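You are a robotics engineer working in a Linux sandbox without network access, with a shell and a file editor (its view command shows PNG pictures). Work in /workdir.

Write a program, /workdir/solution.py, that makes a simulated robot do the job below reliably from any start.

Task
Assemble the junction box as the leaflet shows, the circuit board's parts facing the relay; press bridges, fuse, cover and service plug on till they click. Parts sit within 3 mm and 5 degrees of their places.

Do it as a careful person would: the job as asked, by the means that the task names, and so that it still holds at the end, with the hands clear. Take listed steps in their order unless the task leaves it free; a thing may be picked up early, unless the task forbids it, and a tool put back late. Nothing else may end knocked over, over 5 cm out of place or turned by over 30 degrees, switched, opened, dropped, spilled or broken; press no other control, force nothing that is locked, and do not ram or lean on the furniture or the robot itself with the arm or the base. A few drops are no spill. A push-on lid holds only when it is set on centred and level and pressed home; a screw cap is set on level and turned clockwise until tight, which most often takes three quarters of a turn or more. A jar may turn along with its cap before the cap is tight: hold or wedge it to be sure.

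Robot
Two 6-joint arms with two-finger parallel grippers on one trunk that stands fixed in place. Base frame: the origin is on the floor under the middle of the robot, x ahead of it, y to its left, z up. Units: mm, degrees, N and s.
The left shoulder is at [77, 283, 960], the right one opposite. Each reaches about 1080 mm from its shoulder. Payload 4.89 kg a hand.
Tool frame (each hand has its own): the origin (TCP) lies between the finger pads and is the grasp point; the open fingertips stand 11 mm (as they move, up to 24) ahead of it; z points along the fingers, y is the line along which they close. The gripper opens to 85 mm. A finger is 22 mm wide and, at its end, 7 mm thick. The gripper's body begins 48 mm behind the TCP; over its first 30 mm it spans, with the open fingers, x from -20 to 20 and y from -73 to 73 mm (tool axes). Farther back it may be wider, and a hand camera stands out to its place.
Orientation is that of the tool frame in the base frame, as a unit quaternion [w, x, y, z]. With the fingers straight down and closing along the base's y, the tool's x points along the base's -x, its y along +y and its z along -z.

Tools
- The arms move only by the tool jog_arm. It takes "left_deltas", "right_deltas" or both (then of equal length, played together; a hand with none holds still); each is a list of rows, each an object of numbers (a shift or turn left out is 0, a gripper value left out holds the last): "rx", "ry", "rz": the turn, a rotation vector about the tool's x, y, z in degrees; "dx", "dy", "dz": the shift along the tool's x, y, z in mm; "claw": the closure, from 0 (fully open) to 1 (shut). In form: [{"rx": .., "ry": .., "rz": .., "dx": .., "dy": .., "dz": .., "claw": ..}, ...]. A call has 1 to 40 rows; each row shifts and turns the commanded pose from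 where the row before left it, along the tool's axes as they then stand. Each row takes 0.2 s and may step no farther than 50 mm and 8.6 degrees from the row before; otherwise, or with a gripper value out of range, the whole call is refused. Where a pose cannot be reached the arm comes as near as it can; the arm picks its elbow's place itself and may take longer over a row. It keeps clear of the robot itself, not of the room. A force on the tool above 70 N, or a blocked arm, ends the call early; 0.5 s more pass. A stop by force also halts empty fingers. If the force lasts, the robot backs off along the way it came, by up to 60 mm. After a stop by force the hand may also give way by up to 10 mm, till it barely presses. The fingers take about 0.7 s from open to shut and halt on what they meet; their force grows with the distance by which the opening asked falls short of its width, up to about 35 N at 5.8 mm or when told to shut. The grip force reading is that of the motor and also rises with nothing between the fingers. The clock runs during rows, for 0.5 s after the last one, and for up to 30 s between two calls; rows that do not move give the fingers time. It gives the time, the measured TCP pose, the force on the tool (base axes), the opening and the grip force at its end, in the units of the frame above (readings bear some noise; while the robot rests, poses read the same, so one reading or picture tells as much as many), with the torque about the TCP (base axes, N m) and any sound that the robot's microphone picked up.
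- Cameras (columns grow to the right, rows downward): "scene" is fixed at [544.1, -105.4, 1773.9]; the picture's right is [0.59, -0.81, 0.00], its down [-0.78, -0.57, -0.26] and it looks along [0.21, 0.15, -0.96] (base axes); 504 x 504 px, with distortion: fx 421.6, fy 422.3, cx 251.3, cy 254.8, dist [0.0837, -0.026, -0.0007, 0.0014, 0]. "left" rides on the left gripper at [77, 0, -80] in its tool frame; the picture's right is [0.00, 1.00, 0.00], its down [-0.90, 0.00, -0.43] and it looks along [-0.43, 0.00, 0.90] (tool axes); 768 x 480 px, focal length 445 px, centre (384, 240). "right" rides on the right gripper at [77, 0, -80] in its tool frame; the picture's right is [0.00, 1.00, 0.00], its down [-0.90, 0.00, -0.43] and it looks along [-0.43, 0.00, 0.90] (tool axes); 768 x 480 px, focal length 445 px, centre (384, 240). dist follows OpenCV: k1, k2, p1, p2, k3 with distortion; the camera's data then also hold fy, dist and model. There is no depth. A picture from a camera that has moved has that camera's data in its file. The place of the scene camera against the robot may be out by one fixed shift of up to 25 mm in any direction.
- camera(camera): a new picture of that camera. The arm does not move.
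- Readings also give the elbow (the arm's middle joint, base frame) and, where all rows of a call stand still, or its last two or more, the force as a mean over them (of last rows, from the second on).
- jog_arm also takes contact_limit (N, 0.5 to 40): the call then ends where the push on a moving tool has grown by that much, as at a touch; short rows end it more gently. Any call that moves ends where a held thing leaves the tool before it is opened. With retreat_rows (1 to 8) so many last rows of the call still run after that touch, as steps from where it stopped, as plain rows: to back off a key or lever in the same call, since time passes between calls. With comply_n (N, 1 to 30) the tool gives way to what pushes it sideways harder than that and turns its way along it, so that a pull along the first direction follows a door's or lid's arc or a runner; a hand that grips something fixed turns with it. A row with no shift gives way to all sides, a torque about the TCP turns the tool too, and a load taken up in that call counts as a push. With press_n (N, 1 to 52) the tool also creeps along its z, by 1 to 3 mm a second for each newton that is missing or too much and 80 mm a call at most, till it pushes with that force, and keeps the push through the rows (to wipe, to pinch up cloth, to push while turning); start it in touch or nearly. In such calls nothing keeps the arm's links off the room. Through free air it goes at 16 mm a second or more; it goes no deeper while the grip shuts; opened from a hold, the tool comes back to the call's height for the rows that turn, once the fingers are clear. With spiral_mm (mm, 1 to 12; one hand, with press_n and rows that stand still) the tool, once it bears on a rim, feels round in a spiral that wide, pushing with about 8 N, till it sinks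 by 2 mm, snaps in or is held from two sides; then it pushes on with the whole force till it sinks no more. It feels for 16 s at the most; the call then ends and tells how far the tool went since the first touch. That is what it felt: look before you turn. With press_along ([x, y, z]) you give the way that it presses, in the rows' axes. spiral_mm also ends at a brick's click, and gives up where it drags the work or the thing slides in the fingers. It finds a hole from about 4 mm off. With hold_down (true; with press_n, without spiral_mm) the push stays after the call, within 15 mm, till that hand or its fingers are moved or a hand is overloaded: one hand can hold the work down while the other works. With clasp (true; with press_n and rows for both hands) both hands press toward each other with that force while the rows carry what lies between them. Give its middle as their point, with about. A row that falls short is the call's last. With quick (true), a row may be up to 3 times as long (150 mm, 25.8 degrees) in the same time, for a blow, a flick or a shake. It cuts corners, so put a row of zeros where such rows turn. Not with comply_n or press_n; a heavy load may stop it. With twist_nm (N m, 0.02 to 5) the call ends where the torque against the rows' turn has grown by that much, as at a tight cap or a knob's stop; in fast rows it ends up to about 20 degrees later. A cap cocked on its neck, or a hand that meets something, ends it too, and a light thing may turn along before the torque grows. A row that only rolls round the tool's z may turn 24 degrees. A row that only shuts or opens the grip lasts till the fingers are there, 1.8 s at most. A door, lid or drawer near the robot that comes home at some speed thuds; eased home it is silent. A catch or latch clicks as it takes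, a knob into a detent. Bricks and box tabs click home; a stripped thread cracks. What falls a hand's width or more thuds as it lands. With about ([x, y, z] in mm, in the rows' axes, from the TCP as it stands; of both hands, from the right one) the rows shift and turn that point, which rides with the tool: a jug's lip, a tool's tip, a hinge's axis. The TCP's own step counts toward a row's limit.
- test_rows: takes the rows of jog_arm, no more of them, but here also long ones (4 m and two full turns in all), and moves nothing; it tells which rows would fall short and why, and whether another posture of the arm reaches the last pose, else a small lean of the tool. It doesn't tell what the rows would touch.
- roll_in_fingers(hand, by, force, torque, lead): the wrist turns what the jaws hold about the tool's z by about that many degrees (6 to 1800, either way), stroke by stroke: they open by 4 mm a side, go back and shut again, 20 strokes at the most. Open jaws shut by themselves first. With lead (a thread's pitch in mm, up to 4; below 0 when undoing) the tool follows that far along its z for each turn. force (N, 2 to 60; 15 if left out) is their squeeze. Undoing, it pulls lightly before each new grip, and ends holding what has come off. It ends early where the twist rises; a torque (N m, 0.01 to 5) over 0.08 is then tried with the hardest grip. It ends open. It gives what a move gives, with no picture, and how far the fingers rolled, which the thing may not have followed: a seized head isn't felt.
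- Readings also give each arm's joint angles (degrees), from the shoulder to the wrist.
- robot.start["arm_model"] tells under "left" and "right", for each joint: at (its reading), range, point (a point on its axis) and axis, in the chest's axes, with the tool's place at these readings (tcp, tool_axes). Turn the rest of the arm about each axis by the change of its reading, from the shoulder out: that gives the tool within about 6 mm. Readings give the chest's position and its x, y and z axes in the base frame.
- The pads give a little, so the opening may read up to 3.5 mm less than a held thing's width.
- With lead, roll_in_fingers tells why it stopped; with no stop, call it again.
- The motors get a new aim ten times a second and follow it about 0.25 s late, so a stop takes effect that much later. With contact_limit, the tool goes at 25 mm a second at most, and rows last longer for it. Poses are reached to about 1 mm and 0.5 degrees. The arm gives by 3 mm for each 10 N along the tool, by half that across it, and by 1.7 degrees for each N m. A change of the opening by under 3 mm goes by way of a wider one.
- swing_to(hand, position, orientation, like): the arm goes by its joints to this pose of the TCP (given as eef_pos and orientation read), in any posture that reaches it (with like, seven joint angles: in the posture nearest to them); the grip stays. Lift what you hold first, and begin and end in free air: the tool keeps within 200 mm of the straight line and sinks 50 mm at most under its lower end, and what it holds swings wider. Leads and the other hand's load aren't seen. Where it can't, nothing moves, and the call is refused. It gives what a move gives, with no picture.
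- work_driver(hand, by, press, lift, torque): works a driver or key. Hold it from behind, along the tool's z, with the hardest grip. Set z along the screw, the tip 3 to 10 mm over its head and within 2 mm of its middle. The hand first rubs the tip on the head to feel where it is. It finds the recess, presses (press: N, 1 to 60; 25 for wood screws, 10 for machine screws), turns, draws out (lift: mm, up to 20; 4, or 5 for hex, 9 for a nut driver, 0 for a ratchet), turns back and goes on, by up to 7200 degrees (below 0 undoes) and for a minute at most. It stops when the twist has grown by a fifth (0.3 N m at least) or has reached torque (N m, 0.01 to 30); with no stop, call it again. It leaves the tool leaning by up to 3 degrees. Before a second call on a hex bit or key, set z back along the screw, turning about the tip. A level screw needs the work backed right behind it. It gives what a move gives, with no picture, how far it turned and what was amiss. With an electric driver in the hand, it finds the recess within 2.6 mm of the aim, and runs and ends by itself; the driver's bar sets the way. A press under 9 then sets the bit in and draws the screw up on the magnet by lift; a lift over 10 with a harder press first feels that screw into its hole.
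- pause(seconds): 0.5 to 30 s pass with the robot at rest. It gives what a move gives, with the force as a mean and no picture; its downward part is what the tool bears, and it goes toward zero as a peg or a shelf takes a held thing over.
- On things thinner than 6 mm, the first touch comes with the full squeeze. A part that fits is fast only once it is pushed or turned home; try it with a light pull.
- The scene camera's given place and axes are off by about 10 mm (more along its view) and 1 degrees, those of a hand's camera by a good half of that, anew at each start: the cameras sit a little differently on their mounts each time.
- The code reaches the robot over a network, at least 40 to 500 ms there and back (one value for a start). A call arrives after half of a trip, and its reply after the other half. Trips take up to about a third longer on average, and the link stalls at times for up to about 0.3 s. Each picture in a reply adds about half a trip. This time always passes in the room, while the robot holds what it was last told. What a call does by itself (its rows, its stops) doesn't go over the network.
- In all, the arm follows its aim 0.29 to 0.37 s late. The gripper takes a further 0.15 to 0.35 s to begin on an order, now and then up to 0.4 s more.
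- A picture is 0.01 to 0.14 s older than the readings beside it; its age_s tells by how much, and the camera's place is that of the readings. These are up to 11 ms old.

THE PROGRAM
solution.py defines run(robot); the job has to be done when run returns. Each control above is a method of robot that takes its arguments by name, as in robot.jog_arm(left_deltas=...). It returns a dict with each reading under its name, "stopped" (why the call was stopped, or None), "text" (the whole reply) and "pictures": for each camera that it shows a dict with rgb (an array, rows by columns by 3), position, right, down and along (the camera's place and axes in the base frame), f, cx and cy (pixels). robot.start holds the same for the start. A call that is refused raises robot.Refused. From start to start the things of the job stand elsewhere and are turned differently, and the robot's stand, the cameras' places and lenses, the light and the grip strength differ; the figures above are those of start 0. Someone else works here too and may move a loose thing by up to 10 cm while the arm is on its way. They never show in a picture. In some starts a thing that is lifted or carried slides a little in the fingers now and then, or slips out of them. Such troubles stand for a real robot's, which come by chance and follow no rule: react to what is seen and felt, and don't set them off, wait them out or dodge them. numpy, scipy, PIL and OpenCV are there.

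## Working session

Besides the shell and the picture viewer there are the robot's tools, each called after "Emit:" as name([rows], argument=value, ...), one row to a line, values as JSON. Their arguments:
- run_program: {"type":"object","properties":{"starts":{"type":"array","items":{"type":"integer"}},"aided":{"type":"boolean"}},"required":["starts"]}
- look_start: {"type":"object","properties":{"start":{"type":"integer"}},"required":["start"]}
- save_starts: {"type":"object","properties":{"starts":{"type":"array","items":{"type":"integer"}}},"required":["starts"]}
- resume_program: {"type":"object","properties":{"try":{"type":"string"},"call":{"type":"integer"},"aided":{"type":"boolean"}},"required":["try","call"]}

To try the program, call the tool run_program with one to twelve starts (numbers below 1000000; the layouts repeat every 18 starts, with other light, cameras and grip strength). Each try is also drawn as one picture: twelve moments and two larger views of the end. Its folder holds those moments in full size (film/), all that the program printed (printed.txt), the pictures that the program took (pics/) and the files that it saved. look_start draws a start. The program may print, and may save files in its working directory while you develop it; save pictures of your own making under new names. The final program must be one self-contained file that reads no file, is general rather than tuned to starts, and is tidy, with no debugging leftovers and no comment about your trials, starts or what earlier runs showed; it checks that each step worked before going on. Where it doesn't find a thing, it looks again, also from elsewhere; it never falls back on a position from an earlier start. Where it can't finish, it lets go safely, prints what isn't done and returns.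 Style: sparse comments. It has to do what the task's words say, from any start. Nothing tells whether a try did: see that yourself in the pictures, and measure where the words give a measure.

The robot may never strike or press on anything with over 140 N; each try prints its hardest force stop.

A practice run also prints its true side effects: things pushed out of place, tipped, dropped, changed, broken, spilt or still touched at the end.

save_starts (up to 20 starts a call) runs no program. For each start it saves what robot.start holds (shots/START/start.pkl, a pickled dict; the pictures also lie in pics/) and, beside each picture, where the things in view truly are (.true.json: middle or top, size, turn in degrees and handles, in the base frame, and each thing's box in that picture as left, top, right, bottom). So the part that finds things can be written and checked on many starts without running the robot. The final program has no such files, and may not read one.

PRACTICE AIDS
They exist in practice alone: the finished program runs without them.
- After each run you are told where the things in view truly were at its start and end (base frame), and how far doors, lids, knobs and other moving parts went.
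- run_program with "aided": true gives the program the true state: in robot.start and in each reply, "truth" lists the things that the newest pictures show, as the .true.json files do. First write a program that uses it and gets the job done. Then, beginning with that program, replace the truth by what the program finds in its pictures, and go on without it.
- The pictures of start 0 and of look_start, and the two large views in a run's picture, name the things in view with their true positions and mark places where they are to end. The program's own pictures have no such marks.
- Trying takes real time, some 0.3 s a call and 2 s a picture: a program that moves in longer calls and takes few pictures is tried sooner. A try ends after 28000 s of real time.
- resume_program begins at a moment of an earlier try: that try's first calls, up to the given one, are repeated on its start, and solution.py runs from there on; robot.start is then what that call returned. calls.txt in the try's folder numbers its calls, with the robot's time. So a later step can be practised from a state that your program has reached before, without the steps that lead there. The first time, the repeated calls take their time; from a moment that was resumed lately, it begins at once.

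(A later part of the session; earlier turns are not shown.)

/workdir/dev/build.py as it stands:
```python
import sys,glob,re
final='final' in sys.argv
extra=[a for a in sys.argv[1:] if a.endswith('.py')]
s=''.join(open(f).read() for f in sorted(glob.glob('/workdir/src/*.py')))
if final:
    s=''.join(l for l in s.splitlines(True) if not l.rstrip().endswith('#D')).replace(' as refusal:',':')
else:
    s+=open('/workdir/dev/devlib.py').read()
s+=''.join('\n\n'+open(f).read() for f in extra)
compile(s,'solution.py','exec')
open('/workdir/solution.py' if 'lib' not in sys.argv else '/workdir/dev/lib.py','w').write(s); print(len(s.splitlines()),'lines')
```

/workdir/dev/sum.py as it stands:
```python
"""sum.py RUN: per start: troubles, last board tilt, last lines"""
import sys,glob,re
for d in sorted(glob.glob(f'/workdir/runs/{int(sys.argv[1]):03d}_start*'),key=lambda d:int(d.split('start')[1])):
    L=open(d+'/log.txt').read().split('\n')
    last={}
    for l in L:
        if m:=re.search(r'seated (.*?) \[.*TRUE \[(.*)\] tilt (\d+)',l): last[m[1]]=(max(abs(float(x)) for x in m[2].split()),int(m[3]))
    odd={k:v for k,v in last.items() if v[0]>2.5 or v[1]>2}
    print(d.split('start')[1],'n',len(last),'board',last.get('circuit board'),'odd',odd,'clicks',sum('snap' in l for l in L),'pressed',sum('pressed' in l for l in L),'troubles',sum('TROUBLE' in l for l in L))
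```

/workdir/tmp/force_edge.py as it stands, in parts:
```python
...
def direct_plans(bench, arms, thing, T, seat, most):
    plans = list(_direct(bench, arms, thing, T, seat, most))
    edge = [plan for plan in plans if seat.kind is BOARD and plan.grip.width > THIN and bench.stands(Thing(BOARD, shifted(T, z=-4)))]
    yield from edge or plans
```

```bash
cd /workdir && grep -n -B16 -A32 "TROUBLE" runs/033_start220/log.txt | cut -c1-220; cat dev/show.py | head -60
```

```text
76-      [look 31 at 292.4]
77-   hold 0.0 0.9 [0.9] TRUE [-0.1  0.1 -0.7] tilt 0
78-   set down [-0.3 -0.3  0.2  0.   0.2  0.1]
79-contactor K2 left grip 0 direct [660.   90.  740.   95.3   0.    0. ]
80-      [look 32 at 311.6]
81-   measured [660.4  90.2 740.   95.4   0.    0. ] share 0.84 moved [-0.1  0.   0.  -0.   0.   0. ]
82-   measured [660.4  90.2 740.   95.4   0.    0. ] share 0.84 moved [-0.1  0.   0.  -0.   0.   0. ]
83-      [look 33 at 318.5]
84-   measured [660.6  90.8 740.   95.2   0.    0. ] share 0.64 moved [ 0.5 -0.3  0.  -0.1  0.   0. ]
85-   measured [660.5  90.8 740.   95.1   0.    0. ] share 0.7 moved [ 0.5 -0.1  0.  -0.3  0.   0. ]
86-   gap 35.9 force [-0.4  0.  -0.6] off [-0.6 -1.  -0.6 -0.1 -0.2  0. ]
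87-      [look 34 at 324.6]
88-   lifted None 35.9 [ 0.   0.4 -1.5]
89-      [look 35 at 327.7]
90-   hold 0.0 0.95 [0.95] TRUE [ 0.4 -0.7 -0.5] tilt 0
91-   stopped stopped in row 7 (left hand): the force on the tool changed by as much as was as [ 0.5 -1.3  7.4] 5.8 [ 21.  -92.5  -5.7  -3.6   0.3  -0.2]
92:TROUBLE the left arm was stopped on its way
93-      [look 36 at 333.8]
94-   hold 26.5 0.71 [0.] TRUE [  1.    0.3 -26. ] tilt 0
95-   set down [ 1.4  1.7 -3.9 -0.   0.2  0.2]
96-      [look 37 at 356.4]
97-   base [ 0.1 -0.2  0.  -0.   0.   0. ] 4
98-      [look 38 at 360.2]
99-      [look 39 at 367.3]
100-      [look 40 at 381.4]
101-      [look 41 at 391.6]
102-      maybe [657.4  93.2 766.2] [-89.2   0.4  -0.6] share 0.71 cover 0.84 gap 0.66 score 0.81
103-      maybe [656.6  93.2 763.9] [-89.    2.2 170.6] share 0.34 cover 0.6 gap 3.34 score 0.34
104-      maybe [657.3  93.4 755. ] [-89.4   0.6 179.3] share 0.6 cover 0.61 gap 11.66 score 0.43
105-      maybe [657.   98.  759.6] [168.8  88.5  78.7] share 0.53 cover 0.61 gap 3.02 score 0.53
106-      maybe [656.8  86.  759.3] [-157.4   87.4  -67.5] share 0.63 cover 0.58 gap 3.91 score 0.55
107-      maybe [656.9  91.8 763.3] [ 90.4   4.8 -63.1] share 0.3 cover 0.43 gap 6.46 score 0.24
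108-      maybe [651.6  92.6 760.1] [ 90.7   1.2 -99.3] share 0.47 cover 0.34 gap 0.56 score 0.36
109-      maybe [661.2  93.  760.3] [91.4  0.3 93. ] share 0.4 cover 0.33 gap 1.42 score 0.35
110-      maybe [659.4  98.6 759.1] [176.9   9.8  81.2] share 0.28 cover 0.36 gap 6.14 score 0.19
111-      maybe [656.9  91.1 760.7] [-59.2  81.6  98.6] share 0.23 cover 0.38 gap 4.06 score 0.21
112-      maybe [657.9  88.3 756.9] [179.4   8.9 -88.8] share 0.33 cover 0.37 gap 4.79 score 0.23
113-      maybe [658.2  97.2 764. ] [171.2  -3.4   8.9] share 0.29 cover 0.36 gap 6.17 score 0.23
114-   made out (array([657.35,  93.21, 766.21]), array([657.1,  93.4, 739.7, -89.2,   0.4,  -0.6]), 0.81) TRUE [([849.0, 191.0, 774.0], 87.0, 0), ([658.0, 93.0, 766.0], 91.0, 0)]
115-contactor K2 left grip 0 direct [657.4  93.2 740.  -89.2   0.    0. ]
116-      [look 42 at 403.6]
117-   measured [658.   93.1 740.  -89.    0.    0. ] share 0.81 moved [ 0. -0.  0. -0.  0.  0.]
118-   measured [657.7  93.2 740.  -89.3   0.    0. ] share 0.74 moved [-0.1 -0.3  0.  -0.3  0.   0. ]
119-      [look 43 at 410.7]
120-   measured [657.9  93.1 740.  -89.    0.    0. ] share 0.61 moved [0.1 0.1 0.  0.3 0.  0. ]
121-   measured [657.7  93.1 740.  -89.3   0.    0. ] share 0.71 moved [ 0.  0.  0. -0.  0.  0.]
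122-   gap 35.7 force [-0.2  0.5 -0.1] off [ 0.  -0.4  0.1  0.  -0.2  0.1]
123-      [look 44 at 417.8]
124-   lifted None 35.7 [ 0.4  0.3 -1.6]
"""show.py RUN [o] idx... : montage of looks (o = overlay model)"""
import sys,glob,pickle,os
sys.path.insert(0,os.path.dirname(__file__))
from lib import *
KINDS={k.name:k for k in (CONTACTOR,BRIDGE,FUSE,RESISTOR,RELAY,BOARD,PLUG,COVER,BASE,HOLDER,EMPTY_HOLDER,LEAFLET)}
_c={}
def load(run,k):
    r,_,st=str(run).partition("."); d=glob.glob(f"/workdir/runs/{int(r):03d}_start{st or chr(42)}")[0]
    if d not in _c: _c[d]=(pickle.load(open(d+'/meta.pkl','rb')),[f for f in sorted(glob.glob(d+'/pics/*.png'),key=lambda f:int(os.path.basename(f).split('_')[0])) if not os.path.basename(f).startswith('000')])
    meta,files=_c[d]; m=meta[k]; G=m['given']
    pic=dict(rgb=cv2.imread(files[k+len(files)-len(meta)])[:,:,::-1],right=G[:3,0],down=G[:3,1],along=G[:3,2],position=G[:3,3],f=m['focal'],cx=384,cy=240)
    mount=m['mount']
    if (mount==np.eye(4)).all(): mount=next((x['mount'] for x in meta if x['side']==m['side'] and (x['mount']!=np.eye(4)).any()),mount)
    C=np.median([inv(x['tool'])@x['given'] for x in meta if x['side']==m['side']],0); v=View(pic,mount); v.tool=G@inv(C); v.gap=m['gap']; v.blockers=[(finger_boxes(m['gap']),v.tool)]; v.meta=m
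    v.things=[Thing(KINDS[n],T,s) for n,T,s in m['things'] or []]; v.held=m['held'] and Thing(KINDS[m['held'][0]],m['held'][1])
    return v
def draw(v,things,S=1,gamma=1):
    im=cv2.resize((255*(v.rgb/255)**gamma).astype(np.uint8)[:,:,::-1].copy(),None,fx=S,fy=S,interpolation=cv2.INTER_CUBIC)
    for t,c in things:
        for h in hulls(t):
            px,d=v.project(h)
            if d.min()>15: cv2.polylines(im,[cv2.convexHull((((px+.5)*S-.5)*16).round().astype(np.int32))],True,c,1,cv2.LINE_AA,4)
    return im
def montage(ims,cols,out='/workdir/tmp/a.png'):
    ims=ims+[ims[0]*0]*(-len(ims)%cols)
    cv2.imwrite(out,np.vstack([np.hstack(ims[i:i+cols]) for i in range(0,len(ims),cols)]))
if __name__=='__main__':
    o='o' in sys.argv; z='z' in sys.argv; ims=[]; run=sys.argv[1]
    for a in sys.argv[2:]:
        if a in 'oz': continue
        if ':' in a: run,a=a.split(':')
        v=load(run,int(a)); th=[(t,(0,255,0)) for t in v.things]+([(Thing(v.held.kind,v.tool@v.held.T),(255,0,255))] if v.held else [])
        im=draw(v,th if o else [],2 if z else 1,.8)
        if z: im=im[300:960,384:1152].copy()
        cv2.putText(im,f'{run}:{a}',(5,22),0,.7,(0,0,255),2); ims.append(im)
    montage(ims,2 if len(ims)<=6 else 3)
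```

```bash
cd /workdir && sed -i 's/ and bench.stands(Thing(BOARD, shifted(T, z=-4)))/ and T[2, 3] < bench.floor + 8/' tmp/force_edge.py && cat tmp/force_edge.py && python3 dev/build.py tmp/force_edge.py
```

```text
_direct = direct_plans


def direct_plans(bench, arms, thing, T, seat, most):
    plans = list(_direct(bench, arms, thing, T, seat, most))
    edge = [plan for plan in plans if seat.kind is BOARD and plan.grip.width > THIN and T[2, 3] < bench.floor + 8]
    yield from edge or plans
2213 lines
```

Emit:
run_program(starts=[224,226,230,233], aided=true)

```text
start 224: the program ran to its end; ended at 793 s after 298 calls; force stops 0; side effects: none; picture: runs/034_start224/film.png
truly, at the start (base frame, mm): junction box base middle [750.0, -45.0, 775.0], turned -70.0 degrees; black contactor middle [951.0, -160.0, 766.0], turned -10.0 degrees; black contactor middle [808.0, -274.0, 766.0], turned 154.0 degrees; blue relay middle [957.0, -333.0, 757.0], turned 105.0 degrees; gold resistor middle [738.0, -453.0, 754.0], turned -88.0 degrees; green circuit board middle [929.0, 248.0, 771.0], turned -104.0 degrees; white fuse middle [726.0, -272.0, 755.0], turned 53.0 degrees; copper bridge middle [603.0, -136.0, 749.0], turned 81.0 degrees; copper bridge middle [616.0, -251.0, 749.0], turned -62.0 degrees; clear cover middle [775.0, 263.0, 783.0], turned -105.0 degrees; orange service plug middle [622.0, 275.0, 765.0], turned 30.0 degrees
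truly, at the end (base frame, mm): junction box base middle [749.0, -44.0, 775.0], turned -70.0 degrees; black contactor middle [808.0, -103.0, 774.0], turned -70.0 degrees; black contactor middle [756.0, 38.0, 774.0], turned 110.0 degrees; blue relay middle [710.0, -67.0, 765.0], turned 110.0 degrees; gold resistor middle [733.0, -130.0, 762.0], turned -70.0 degrees; green circuit board middle [741.0, -48.0, 775.0], turned -70.0 degrees; white fuse middle [684.0, 7.0, 775.0], turned 110.0 degrees; copper bridge middle [766.0, 11.0, 800.0], turned 110.0 degrees; copper bridge middle [797.0, -75.0, 800.0], turned -70.0 degrees; clear cover middle [749.0, -44.0, 792.0], turned -70.0 degrees; orange service plug middle [782.0, -32.0, 815.0], turned -70.0 degrees
Mishap: the contactor is not where it was
The junction box is assembled.

start 226: the program ran to its end; ended at 752 s after 295 calls; force stops 0; side effects: none; picture: runs/034_start226/film.png
truly, at the start (base frame, mm): junction box base middle [599.0, 34.0, 775.0], turned 8.0 degrees; black contactor middle [834.0, 45.0, 766.0], turned -168.0 degrees; black contactor middle [741.0, -177.0, 766.0], turned 40.0 degrees; blue relay middle [638.0, -272.0, 757.0], turned -14.0 degrees; gold resistor middle [569.0, -297.0, 754.0], turned -68.0 degrees; green circuit board middle [832.0, 239.0, 771.0], turned -72.0 degrees; white fuse middle [670.0, -423.0, 755.0], turned -69.0 degrees; copper bridge middle [593.0, -149.0, 749.0], turned 166.0 degrees; copper bridge middle [530.0, -228.0, 749.0], turned -15.0 degrees; clear cover middle [680.0, 321.0, 783.0], turned -78.0 degrees; orange service plug middle [525.0, 232.0, 765.0], turned -80.0 degrees; board holder middle [836.0, 240.0, 748.0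], turned -72.0 degrees
truly, at the end (base frame, mm): junction box base middle [600.0, 34.0, 775.0], turned 8.0 degrees; black contactor middle [669.0, 79.0, 774.0], turned -172.0 degrees; black contactor middle [520.0, 59.0, 774.0], turned 8.0 degrees; blue relay middle [613.0, -9.0, 765.0], turned 8.0 degrees; gold resistor middle [679.0, 1.0, 762.0], turned 8.0 degrees; green circuit board middle [601.0, 25.0, 775.0], turned 8.0 degrees; white fuse middle [536.0, -19.0, 775.0], turned 8.0 degrees; copper bridge middle [640.0, 75.0, 800.0], turned -172.0 degrees; copper bridge middle [550.0, 63.0, 800.0], turned 8.0 degrees; clear cover middle [600.0, 34.0, 792.0], turned 8.0 degrees; orange service plug middle [595.0, 69.0, 815.0], turned -172.0 degrees
Mishap: the relay did not come up as it should
The junction box is assembled.

start 230: the program ran to its end; ended at 1405 s after 466 calls; force stops 0; side effects: none; picture: runs/034_start230/film.png
truly, at the start (base frame, mm): junction box base middle [824.0, 112.0, 775.0], turned -98.0 degrees; black contactor middle [973.0, -32.0, 766.0], turned 170.0 degrees; black contactor middle [966.0, -115.0, 766.0], turned 98.0 degrees; blue relay middle [914.0, -186.0, 757.0], turned 63.0 degrees; gold resistor middle [747.0, -189.0, 754.0], turned -61.0 degrees; green circuit board middle [978.0, 378.0, 771.0], turned -75.0 degrees; white fuse middle [632.0, 80.0, 755.0], turned -99.0 degrees; copper bridge middle [783.0, -318.0, 749.0], turned -40.0 degrees; copper bridge middle [864.0, -93.0, 749.0], turned -104.0 degrees; clear cover middle [834.0, 415.0, 783.0], turned -88.0 degrees; orange service plug middle [673.0, 417.0, 765.0], turned -106.0 degrees; board holder middle [982.0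, 379.0, 748.0], turned -75.0 degrees
truly, at the end (base frame, mm): junction box base middle [825.0, 112.0, 775.0], turned -98.0 degrees; black contactor middle [870.0, 181.0, 774.0], turned -98.0 degrees; black contactor middle [850.0, 33.0, 774.0], turned 82.0 degrees; blue relay middle [779.0, 110.0, 765.0], turned 83.0 degrees; gold resistor middle [771.0, 44.0, 762.0], turned -97.0 degrees; green circuit board middle [816.0, 113.0, 775.0], turned -98.0 degrees; white fuse middle [791.0, 187.0, 775.0], turned -98.0 degrees; copper bridge middle [853.0, 62.0, 800.0], turned 83.0 degrees; copper bridge middle [865.0, 152.0, 800.0], turned -98.0 degrees; clear cover middle [825.0, 112.0, 792.0], turned -97.0 degrees; orange service plug middle [859.0, 107.0, 815.0], turned -97.0 degrees
Mishap: the left arm was stopped on its way
Mishap: the contactor is not where it was
Mishap: the fuse is not where it was
Mishap: the relay slipped out
The junction box is assembled.

start 233: the program ran to its end; ended at 934 s after 313 calls; force stops 0; side effects: none; picture: runs/034_start233/film.png
truly, at the start (base frame, mm): junction box base middle [663.0, 59.0, 775.0], turned 2.0 degrees; black contactor middle [768.0, -87.0, 766.0], turned 18.0 degrees; black contactor middle [753.0, -360.0, 766.0], turned -3.0 degrees; blue relay middle [646.0, -87.0, 757.0], turned 113.0 degrees; gold resistor middle [597.0, -256.0, 754.0], turned 9.0 degrees; green circuit board middle [889.0, 240.0, 771.0], turned -88.0 degrees; white fuse middle [709.0, -196.0, 755.0], turned -123.0 degrees; copper bridge middle [844.0, -292.0, 749.0], turned -126.0 degrees; copper bridge middle [631.0, -146.0, 749.0], turned -38.0 degrees; clear cover middle [628.0, 336.0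, 783.0], turned -87.0 degrees; orange service plug middle [501.0, 12.0, 765.0], turned 89.0 degrees
truly, at the end (base frame, mm): junction box base middle [665.0, 59.0, 775.0], turned 2.0 degrees; black contactor middle [589.0, 91.0, 774.0], turned 2.0 degrees; black contactor middle [738.0, 97.0, 774.0], turned 2.0 degrees; blue relay middle [674.0, 15.0, 765.0], turned -178.0 degrees; gold resistor middle [742.0, 19.0, 762.0], turned 2.0 degrees; green circuit board middle [665.0, 50.0, 775.0], turned 2.0 degrees; white fuse middle [596.0, 13.0, 775.0], turned -178.0 degrees; copper bridge middle [709.0, 96.0, 800.0], turned -178.0 degrees; copper bridge middle [618.0, 92.0, 800.0], turned 2.0 degrees; clear cover middle [665.0, 59.0, 792.0], turned 2.0 degrees; orange service plug middle [663.0, 94.0, 815.0], turned -178.0 degrees
Mishap: there is no place to look from
Mishap: the base was not found again
The junction box is assembled.
```

```bash
cd /workdir && python3 dev/sum.py 34; for s in 224 226 230 233; do echo == $s; awk '/circuit board (left|right) grip/{p=1} /^.*cover (left|right) grip/{p=0} p' runs/034_start$s/log.txt | grep -v -E "look|measured" | cut -c1-150 | head -12; done; echo; grep -n -B8 -A8 TROUBLE runs/034_start233/log.txt | cut -c1-170
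```

```text
224 n 10 board (1.6, 1) odd {} clicks 5 pressed 0 troubles 1
226 n 10 board (0.8, 1) odd {} clicks 5 pressed 0 troubles 1
230 n 10 board (1.4, 1) odd {} clicks 5 pressed 0 troubles 4
233 n 9 board (0.9, 1) odd {} clicks 5 pressed 0 troubles 2
== 224
circuit board left grip 50 direct [ 933.8  246.9  744.8 -103.9   -0.     3.5]
   gap 70.0 force [ 0.1 -0.8  0.4] off [ 0.2  0.1 -0.2 -0.1 -0.1  0.1]
   lifted None 70.0 [ 0.   0.6 -0.2]
   hold 0.0 0.69 [0.69] TRUE [-0.1  0.3  2.1] tilt 4
   hold -0.5 0.83 [0.56] TRUE [-0.9 -0.4  2.2] tilt 0
   hover base [0.5 0.9 0.  0.1 0.  0. ] 3
   down [ 0.3  0.7 -2.4 -0.2 -0.   0.1] [-1.5 -0.6  0.5] 70.0  
   rocked 11.5 [-0.  11.1 61.6] 7.9 37.7 [-2.6  0.8  1.5] False
   rocked -3.1 [-0.1 -2.9 61.4] 7.8 37.7 [ 0.6 -0.3 -0.2] False
   base [ 0.  -0.6  0.   0.1  0.   0. ] 3
   seated circuit board [ 0.3  0.6  0.1 -0.   0.1  1.7] 0.76 TRUE [ 1.6 -0.4 -1.2] tilt 1
   way round [0.72 0.   0.   0.  ]
== 226
circuit board left grip 50 direct [836.5 240.5 744.1 -72.6   0.    3.9]
   gap 69.9 force [ 0.2 -0.1  2.3] off [ 0.1  0.5 -0.8  0.   0.   0.2]
   lifted None 69.9 [ 0.3 -0.7  0. ]
   hold 0.0 0.71 [0.71] TRUE [-0.7 -0.7  0.9] tilt 4
   hold 0.0 0.68 [0.68] TRUE [ 0.1 -0.4  0.3] tilt 2
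   hover base [-0.4  0.8  0.  -0.1  0.   0. ] 3
   down [-0.1  0.7 -0.8  0.2  0.1  0.4] [-1.   2.9  5.2] 69.9  
   rocked 10.8 [-0.6 10.1 61. ] 6.6 37.6 [ 0.4 -2.3  0.5] False
   rocked -2.4 [-1.4 -1.1 61.1] 6.4 37.6 [-0.8  0.6 -0.2] False
   base [0.1 0.2 0.  0.1 0.  0. ] 3
   seated circuit board [-0.2  0.7  0.2 -0.1  0.   2.3] 0.84 TRUE [-0.8  0.2 -0.5] tilt 1
   way round [0.29 0.   0.   0.  ]
== 230
circuit board left grip 50 direct [982.3 378.9 745.  -75.3  -0.    4. ]
   gap 69.8 force [-0.3 -0.8  0.3] off [ 0.1 -0.1  0.2  0.1  0.1 -0.1]
   lifted None 69.8 [ 0.  -0.4  0. ]
   hold 0.0 0.83 [0.83] TRUE [-1.  -0.3 -0. ] tilt 4
   hold 1.5 0.72 [0.65] TRUE [-0.8 -0.1  0.4] tilt 1
   hover base [ 0.  0.  0. -0.  0.  0.] 3
   down [-0.5 -0.3 -1.6 -0.1  0.1  0.3] [-0.6 -0.5  4.3] 69.8  
   rocked 10.8 [ 0.7 10.  61.8] 7.0 37.6 [-1.7  0.2  0.3] True
   rocked -2.3 [ 0.4 -1.5 62. ] 6.5 37.6 [-0.4  0.6  0.4] False
   base [ 0.  -0.5  0.   0.   0.   0. ] 3
   seated circuit board [-0.2  0.7  0.2 -0.1  0.   2.4] 0.87 TRUE [ 1.2 -0.3 -1.4] tilt 1
   way round [1. 0. 0. 0.]
== 233
circuit board left grip 0 direct [894.8 240.3 742.5 -87.9   0.4   4.9]
   gap 1.5 force [ 0.9 -0.3 -0.7] off [-0.7  0.2  0.1  0.1 -0.2  0.2]
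   lifted None 1.5 [ 0.6  0.4 -0.7]
   hold 0.0 0.76 [0.76] TRUE [0.9 0.7 1. ] tilt 4
   hold -0.5 0.81 [0.79] TRUE [-0.7 -0.   1.6] tilt 0
   hover base None 0
   down [ 0.3  0.1 -1.8 -0.1 -0.  -0. ] [-0.1  0.4  2.6] 1.5  
   rocked 11.0 [ 1.3 10.3 60.7] 7.7 36.4 [-0.1 -2.7 -0.4] False
   rocked -2.8 [ 0.9 -2.4 60.6] 7.5 36.4 [-0.2  1.5 -0.2] False
   base [ 0.4 -0.7  0.   0.3  0.   0. ] 3
   seated circuit board [-0.3  0.6  0.1 -0.3  0.   1.9] 0.72 TRUE [ 0.2  1.2 -0.6] tilt 1
   way round [0.29 0.   0.   0.  ]

250-   gap 12.3 force [ 1.5 -0.8 -0.4] off [-0.  -0.8 -0.2  0.  -0.1 -0.1]
251-      [look 82 at 729.5]
252-   lifted None 12.3 [ 0.4 -0.3 -3.6]
253-      [look 83 at 732.6]
254-   hold 0.0 0.87 [0.87] TRUE [ 1.  -0.1 -0.8] tilt 0
255-      [look 84 at 748.8]
256-   hold 0.0 0.8 [0.8] TRUE [ 0.4  0.3 -0.3] tilt 0
257-   hover base None 1
258:TROUBLE there is no place to look from
259-      [look 85 at 748.8]
260-   hold 0.0 0.8 [0.8] TRUE [ 0.4  0.3 -0.3] tilt 0
261-      [look 86 at 764.7]
262-   hold 0.0 0.84 [0.84] TRUE [-0.6  0.4 -0.3] tilt 0
263-   set down [ 0.  -1.   0.4 -0.  -0.  -0. ]
264-      [look 87 at 785.2]
265-   base [-0.3  0.4  0.  -0.1  0.   0. ] 3
266-   seated circuit board [-0.3  0.7  0.2  0.   0.   2.1] 0.77 TRUE [ 0.4  0.9 -0.6] tilt 1
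--
310-      [look 99 at 910.8]
311-   base None 2
312-      [look 100 at 917.3]
313-   base None 3
314-      [look 101 at 922.6]
315-   base None 3
316-      [look 102 at 926.8]
317-   base None 3
318:TROUBLE the base was not found again
```

```bash
cd /workdir && sed -n 240,330p runs/034_start233/log.txt | cut -c1-150 | grep -v measured; python3 dev/show.py 34.233 84 99 100 101 102 87; grep -n "def base_by_letters" -A32 src/2_vision.py;  grep -n "def read_letters" -B14 -A48 src/2_vision.py
```

```text
   seated fuse [ 0.1  0.7  0.1  0.  -0.1  0.4] 0.76 TRUE [-0.3  1.4 -0.2] tilt 0
   seated resistor [-0.3  0.4  0.1 -0.2  0.  -0.1] 0.88 TRUE [ 0.8  1.8 -0.2] tilt 0
   seated relay [-0.1 -0.3  0.2 -0.  -0.   0. ] 0.55 TRUE [-0.2  0.4 -0.2] tilt 0
cover left grip 0 direct [627.  334.9 740.2 -87.    0.    0. ]
      [look 80 at 715.8]
      [look 81 at 724.4]
   gap 12.3 force [ 1.5 -0.8 -0.4] off [-0.  -0.8 -0.2  0.  -0.1 -0.1]
      [look 82 at 729.5]
   lifted None 12.3 [ 0.4 -0.3 -3.6]
      [look 83 at 732.6]
   hold 0.0 0.87 [0.87] TRUE [ 1.  -0.1 -0.8] tilt 0
      [look 84 at 748.8]
   hold 0.0 0.8 [0.8] TRUE [ 0.4  0.3 -0.3] tilt 0
   hover base None 1
TROUBLE there is no place to look from
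      [look 85 at 748.8]
   hold 0.0 0.8 [0.8] TRUE [ 0.4  0.3 -0.3] tilt 0
      [look 86 at 764.7]
   hold 0.0 0.84 [0.84] TRUE [-0.6  0.4 -0.3] tilt 0
   set down [ 0.  -1.   0.4 -0.  -0.  -0. ]
      [look 87 at 785.2]
   base [-0.3  0.4  0.  -0.1  0.   0. ] 3
   seated circuit board [-0.3  0.7  0.2  0.   0.   2.1] 0.77 TRUE [ 0.4  0.9 -0.6] tilt 1
   way round [0.29 0.   0.   0.  ]
   seated contactor K1 [ 0.3  0.2 -0.2 -0.1  0.1  0. ] 0.94 TRUE [ 1.   0.2 -0.7] tilt 0
   seated contactor K2 [-0.1 -0.1 -0.3 -0.1  0.   0.1] 1.0 TRUE [ 0.1  0.6 -0.7] tilt 0
   seated bridge at K1 [ 0.1  0.  -0.2 -0.1 -0.   0. ] 0.66 TRUE [0.5 0.1 0.5] tilt 0
   seated bridge at K2 [-0.2  0.  -0.3  0.   0.  -0. ] 0.73 TRUE [0.6 0.7 0.5] tilt 0
   seated fuse [ 0.2  0.5 -0.1  0.1  0.1  0.3] 0.83 TRUE [ 0.1  0.9 -0.2] tilt 0
   seated resistor [-0.2  0.4  0.1 -0.1  0.1 -0.1] 1.0 TRUE [ 1.2  1.6 -0.2] tilt 0
   seated relay [ 0.2  0.  -0.1 -0.1  0.   0. ] 1.0 TRUE [ 0.2  0.1 -0.2] tilt 0
cover right grip 0 direct [ 660.  -210.   740.2    2.1    0.     0. ]
      [look 88 at 790.9]
      [look 89 at 799.5]
   gap 12.0 force [-0.8  0.1  2.6] off [-0.2 -0.4 -0.2 -0.1 -0.2  0.1]
      [look 90 at 804.8]
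   lifted None 12.0 [ 0.5 -0.6 -1.7]
      [look 91 at 807.9]
   hold 0.0 0.85 [0.85] TRUE [ 1.8  0.1 -0.5] tilt 0
      [look 92 at 822.5]
   hold 0.0 0.81 [0.81] TRUE [ 0.6 -0.1 -0.3] tilt 0
   hover base [0. 0. 0. 0. 0. 0.] 1
   down [-0.9  0.2  0.2  0.1  0.1 -0.1] [-2.1 -0.9 -2.3] 12.0 11 (right hand): the force on the tool c snap
      [look 93 at 850.4]
   base [ 0.4  0.1  0.  -0.3  0.   0. ] 3
   seated cover [-0.6  0.1 -0.3  0.1 -0.1 -0.2] 0.9 TRUE [0.3 0.3 0.3] tilt 0
service plug left grip 0 direct [500.6  11.9 740.2  89.4   0.    0. ]
      [look 94 at 863.3]
      [look 95 at 870.5]
   gap 14.0 force [ 0.6 -0.2 -0.3] off [ 0.  -0.1  0.   0.  -0.2 -0. ]
      [look 96 at 875.5]
   lifted None 14.0 [-0.8  0.6  0.3]
      [look 97 at 878.6]
   hold 0.0 0.97 [0.97] TRUE [ 0.6 -1.  -0.1] tilt 0
      [look 98 at 890.9]
   hold 0.0 0.93 [0.93] TRUE [0.9 0.4 0.1] tilt 0
   hover base [-0.7  0.4  0.   0.   0.   0. ] 2
   down [ 0.2  0.   0.4 -0.2 -0.2 -0.1] [-1.3 -1.5  1.6] 14.0 27 (left hand): the force on the tool ch snap
      [look 99 at 910.8]
   base None 2
      [look 100 at 917.3]
   base None 3
      [look 101 at 922.6]
   base None 3
      [look 102 at 926.8]
   base None 3
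TROUBLE the base was not found again
458:def base_by_letters(view, T, others, slack, spread, least):
459-    """The base's pose, if at least so many letters are read and agree; spread is its likely error in mm."""
460-    letters = read_letters(view, T, others, slack)
461-
462-    def misses(x):
463-        pixels, depth = view.project(apply(T @ pose(x[0], x[1], 0, x[2]), LETTERS[list(letters)]))
464-        return (pixels - list(letters.values())) * depth[:, None] / view.focal
465-
466-    while len(letters) >= least:
467-        x = least_squares(lambda x: np.r_[misses(x).ravel() / 0.3, x / [1, 1, 0.4] / spread], np.zeros(3)).x
468-        worst = norm(misses(x), axis=1)
469-        if worst.max() < 1.2:
470-            return T @ pose(x[0], x[1], 0, x[2])
471-        del letters[list(letters)[worst.argmax()]]
472-    return None
473-
474-
475-def tells_of(view, thing):
476-    """Whether a picture can tell how a part sits: the board has to show its face."""
477-    return thing.kind is not BOARD or unit(thing.middle - view.eye) @ thing.T[:3, 1] > 0.25
478-
479-
480-def connector_shown(view, T, others):
481-    """How much of the white connector of a board at T shows."""
482-    points = apply(T, [*product((-23, -16, -9), (-6.9,), (23, 26, 29)), *product((-23, -16, -9), (-5.5, -3.5), (20.3, 31))])
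483-    white = view.sample(view.mask("white"), view.project(points)[0][None])[0]
484-    return np.mean(white * view.sees(points, others=[(BOARD.boxes[:1], T), *others]))
485-
486-
487-def board_way_round(views, T, others):
488-    """Of the four ways in which the board can fill its outline, the one that its connector shows, if any."""
489-    half = BOARD.size[2] / 2
490-    ways = [T @ pose(z=half, yaw=yaw, pitch=pitch) @ pose(z=-half) for yaw, pitch in product((0, 180), repeat=2)]
419-    pixels, depth = view.project(apply(T, points))
420-    telling = abs(((view.project(apply(shifted(T, z=1), points))[0] - pixels) * normals).sum(1)) ** 2 + 0.002
421-    pixels += normals * (owners[:, 6] * view.focal / depth)[:, None]
422-    offsets, merit = nearest_edges(*edge_strengths(view, pixels, normals, owners[:, 7:], 3))
423-    return np.average(np.clip((merit - 2) / 10, 0, 1) * np.exp(-0.5 * (offsets / 1.5) ** 2), weights=telling)
424-
425-
426-def letters_due(view, T, others=()):
427-    """Which letters of a base at T should show."""
428-    frames = LETTERS[:, None] + [[x, y, 0.3] for x in (-7.5, 0, 7.5) for y in (-5, 5)]
429-    seen = view.sees(apply(T, frames.reshape(-1, 3)), 3, [(BASE.boxes[2:], T), *others])
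430-    return np.flatnonzero(seen.reshape(len(LETTERS), -1).all(1))
431-
432-
433:def read_letters(view, T, others=(), slack=5.0):
434-    """The pixel middles of the base's lettering near where the pose T puts it."""
435-    found = {}
436-    grey = view.rgb.mean(2)
437-    x, y = np.meshgrid(np.arange(-7 - slack, 7 + slack, 0.25), np.arange(-5 - slack, 5 + slack, 0.25))
438-    for k in letters_due(view, T, others):
439-        middle = LETTERS[k]
440-        pixels, _ = view.project(apply(T, middle + np.dstack([x, y, 0 * x])))
441-        patch = view.sample(grey, pixels)
442-        lift = cv2.morphologyEx(patch, cv2.MORPH_TOPHAT, np.ones((17, 17), np.uint8))
443-        lift[view.sample(view.tones[..., 0], pixels) > 0.4] = 0
444-        ground = np.median(patch)
445-        if lift.max() < max(25, 0.25 * ground):
446-            continue
447-        ink = ((lift > 0.5 * lift.max()) & (patch > ground + 0.35 * lift.max())).astype(np.uint8)
448-        count, labels, stats, _ = cv2.connectedComponentsWithStats(cv2.dilate(ink, np.ones((5, 11), np.uint8)))
449-        for label in range(1, count):
450-            width, height = (stats[label, 2] - 10) / 4, (stats[label, 3] - 4) / 4
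451-            if 8.5 < width < 13.5 and 5 < height < 8.8:
452-                weight = np.maximum(patch - np.median(patch[(labels == label) & (ink == 0)]) - 0.25 * lift.max(), 0) * (labels == label)
453-                spot = middle + [(weight * x).sum() / weight.sum(), (weight * y).sum() / weight.sum(), 0]
454-                found[k] = view.project(apply(T, spot))[0]
455-    return found
456-
457-
458-def base_by_letters(view, T, others, slack, spread, least):
459-    """The base's pose, if at least so many letters are read and agree; spread is its likely error in mm."""
460-    letters = read_letters(view, T, others, slack)
461-
462-    def misses(x):
463-        pixels, depth = view.project(apply(T @ pose(x[0], x[1], 0, x[2]), LETTERS[list(letters)]))
464-        return (pixels - list(letters.values())) * depth[:, None] / view.focal
465-
466-    while len(letters) >= least:
467-        x = least_squares(lambda x: np.r_[misses(x).ravel() / 0.3, x / [1, 1, 0.4] / spread], np.zeros(3)).x
468-        worst = norm(misses(x), axis=1)
469-        if worst.max() < 1.2:
470-            return T @ pose(x[0], x[1], 0, x[2])
471-        del letters[list(letters)[worst.argmax()]]
472-    return None
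473-
474-
475-def tells_of(view, thing):
476-    """Whether a picture can tell how a part sits: the board has to show its face."""
477-    return thing.kind is not BOARD or unit(thing.middle - view.eye) @ thing.T[:3, 1] > 0.25
478-
479-
480-def connector_shown(view, T, others):
481-    """How much of the white connector of a board at T shows."""
```

View /workdir/tmp/a.png

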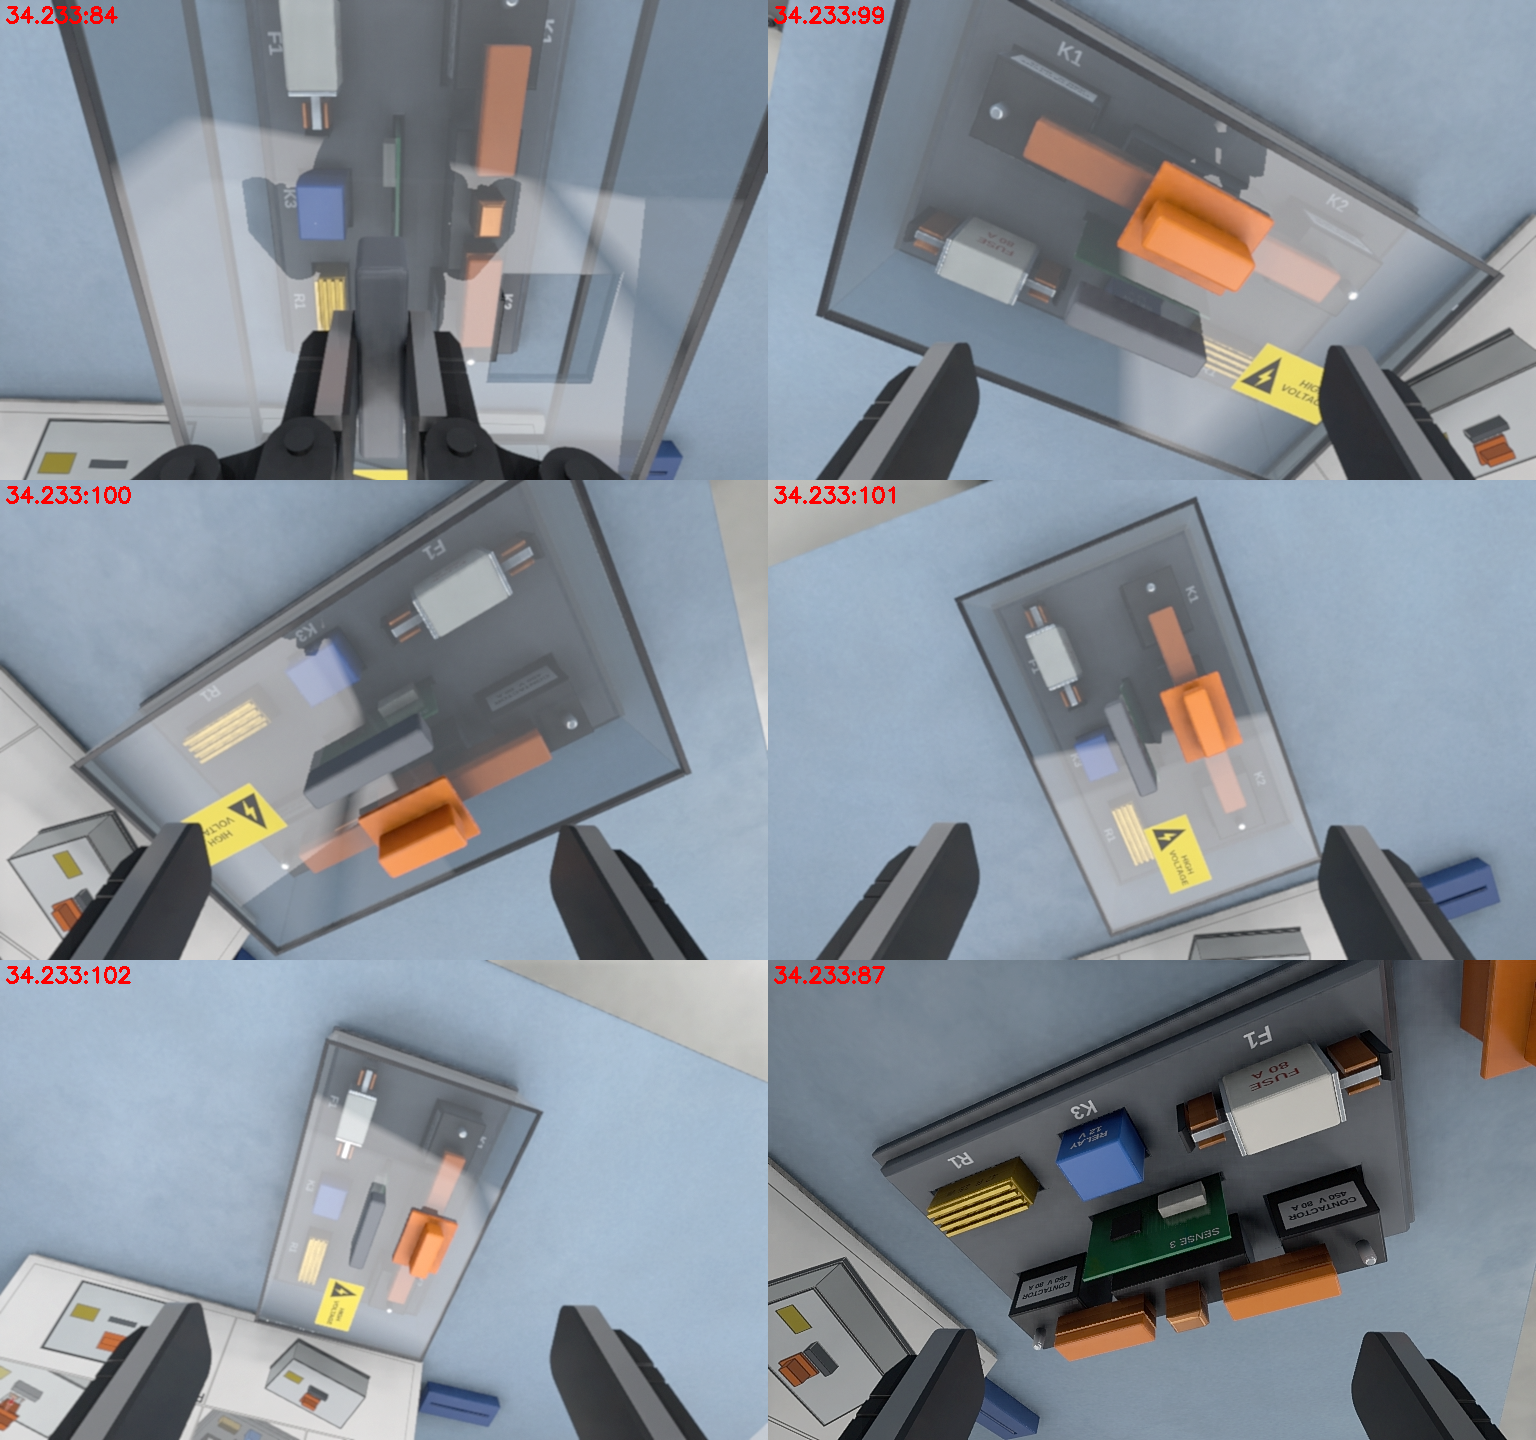

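```bash
cd /workdir && sed -n 1,100p src/2_vision.py; grep -n "^def \|^class " src/2_vision.py
```

```text
# ---------------------------------------------------------------- pictures

class View:
    """A picture with its camera; mount corrects the camera's given pose."""

    def __init__(self, picture, mount=None):
        self.raw = picture["rgb"]
        u, _, v = np.linalg.svd(np.stack([picture["right"], picture["down"], picture["along"]], 1))
        self.given = np.eye(4)
        self.given[:3, :3], self.given[:3, 3] = u @ v, picture["position"]
        self.T = self.given if mount is None else self.given @ mount
        self.focal = picture["f"]
        self.centre = np.array([picture["cx"], picture["cy"]], float) - 0.5
        self.size = np.array(self.raw.shape[1::-1])
        self.blockers = []

    @cached_property
    def rgb(self):
        return self.raw.astype(np.float32)

    @property
    def eye(self):
        return self.T[:3, 3]

    def project(self, points, T=None):
        seen = apply(inv(self.T if T is None else T), points)
        depth = np.maximum(seen[..., 2], 1.0)
        return np.clip(seen[..., :2] / depth[..., None], -5, 5) * self.focal + self.centre, depth

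    def sample(self, image, pixels):
        return cv2.remap(image, pixels.astype(np.float32), None, cv2.INTER_LINEAR, borderMode=cv2.BORDER_CONSTANT)

    def drop(self, points, z):
        """Where points appear on the level z."""
        return self.eye[:2] + (points[..., :2] - self.eye[:2]) * ((self.eye[2] - z) / np.maximum(self.eye[2] - points[..., 2:], 5))

    def sees(self, points, border=4, others=()):
        pixels, _ = self.project(points)
        seen = ((pixels > border) & (pixels < self.size - 1 - border)).all(1)
        for boxes, T in [*self.blockers, *others]:
            back = inv(T)
            seen &= ~crossed(boxes, apply(back, points), apply(back, self.eye)).any(1)
        return seen

    @cached_property
    def open(self):
        return 1 - self.fill(hull for boxes, T in self.blockers for hull in apply(T, corners(boxes))).astype(np.float32)

    @cached_property
    def tones(self):
        """Redness, blueness and lightness, against those of the bench."""
        logs = np.log(cv2.GaussianBlur(self.rgb, (0, 0), 0.7) + 4)
        tones = np.dstack([logs[..., 0] - logs[..., 1], logs[..., 2] - logs[..., 1], logs.mean(2)])
        small = cv2.resize(tones, None, fx=0.25, fy=0.25, interpolation=cv2.INTER_AREA)
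        cool = small[..., 1] - small[..., 0]
        lit = (self.open[2::4, 2::4] > 0) & (small[..., 2] > 3.9)
        levels = np.arange(-0.2, 0.7, 0.01)
        shares = np.array([np.mean(np.exp(-0.5 * ((cool[lit] - level) / 0.025) ** 2)) for level in levels])
        peaks = [k for k in range(1, len(levels) - 1) if shares[k - 1] <= shares[k] > max(shares[k + 1], 0.06)]
        bench = lit & (abs(cool - levels[peaks[-1] if peaks else shares.argmax()]) < 0.07)
        usual = np.median(small[bench], 0)
        weight = (bench & (abs(small[..., 2] - usual[2]) < 0.4)).astype(np.float32)[..., None]
        local = (cv2.GaussianBlur(small * weight, (0, 0), 14) + 0.02 * usual) / (cv2.GaussianBlur(weight, (0, 0), 14)[..., None] + 0.02)
        return tones - cv2.resize(local, tuple(self.size))

    def mask(self, colour):
        red, blue, light = np.moveaxis(self.tones, 2, 0)
        cool = blue - red
        plain = (cool < -0.09) & (cool > -0.5)
        return {"bench": lambda: (abs(cool) < 0.09) & (abs(light) < 0.45),
                "grey": lambda: (plain & (light < -0.05)) | (light < -0.7) | (red > 0.4),
                "black": lambda: plain | ((light < -0.8) & (abs(cool + 0.1) < 0.3)) | ((light < -1.4) & (abs(cool) < 0.6)),
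                "white": lambda: (cool < -0.14) & (cool > -0.5) & (light > -0.35),
                "orange": lambda: (red > 0.42 - 0.25 * np.clip(light * 3, 0, 1)) & (blue < -0.3) & (red > -0.42 * blue),
                "gold": lambda: (red > 0.1) & (red < 0.5) & (blue < -0.45) & (red < -0.6 * blue),
                "yellow": lambda: (red > 0.05) & (red < 0.36) & (blue < -0.4) & (light > -0.3),
                "blue": lambda: (cool > 0.08) & (blue > 0.085),
                "green": lambda: (red < -0.15) & (blue < -0.08),
                "navy": lambda: ((cool > 0.12) & (blue > 0.085)) | ((red < -0.15) & (blue < -0.08)) | (light < -0.9),
                }[colour]().astype(np.float32)

    def fill(self, hulls):
        mask = np.zeros(self.rgb.shape[:2], np.uint8)
        for hull in hulls:
            cv2.fillConvexPoly(mask, cv2.convexHull(np.round(self.project(hull)[0]).astype(np.int32)), 1)
        return mask

    def covered(self, thing):
        """The pixels that a thing covers."""
        return self.fill(apply(thing.T, corners(thing.kind.boxes[:thing.kind.outline]))) * self.open > 0


class Chart:
    """A view laid out on a level, with rows along y and columns along x."""

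    def __init__(self, view, z, low, high, cell):
        self.view, self.z, self.low, self.cell = view, z, np.array(low, float), cell
        x, y = np.meshgrid(np.arange(low[0], high[0], cell), np.arange(low[1], high[1], cell))
5:class View:
95:class Chart:
144:def spot(view, kind, floor, low, high, hidden):
176:def spot_leaflet(view, floor, low, high):
199:def bench_outline(views, floor, low, high):
208:def spot_cover(view, floor, low, high, hidden=()):
234:def spot_base(view, floor, low, high, hidden=()):
248:def spot_parts(view, kinds, floor, low, high, hidden):
269:def shaded_like(view, thing):
282:def hulls(thing, grow=0.0):
287:def on_bench(view, thing):
297:def outline_points(view, boxes, T, others):
331:def edge_strengths(view, pixels, normals, tints, reach):
347:def nearest_edges(steps, strength):
355:def fit(views, kind, T, frame, freedom, others=(), search=2.0):
414:def level_evidence(view, kind, T, others=()):
426:def letters_due(view, T, others=()):
433:def read_letters(view, T, others=(), slack=5.0):
458:def base_by_letters(view, T, others, slack, spread, least):
475:def tells_of(view, thing):
480:def connector_shown(view, T, others):
487:def board_way_round(views, T, others):
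503:def inked(lines, x, z):
514:def right_way_up(views, kind, T, others):
537:def make_out_cover(views, others):
567:def strays(view, kind, floor, known):
590:def relief(floor, low, high, known):
601:class Hunt:
```

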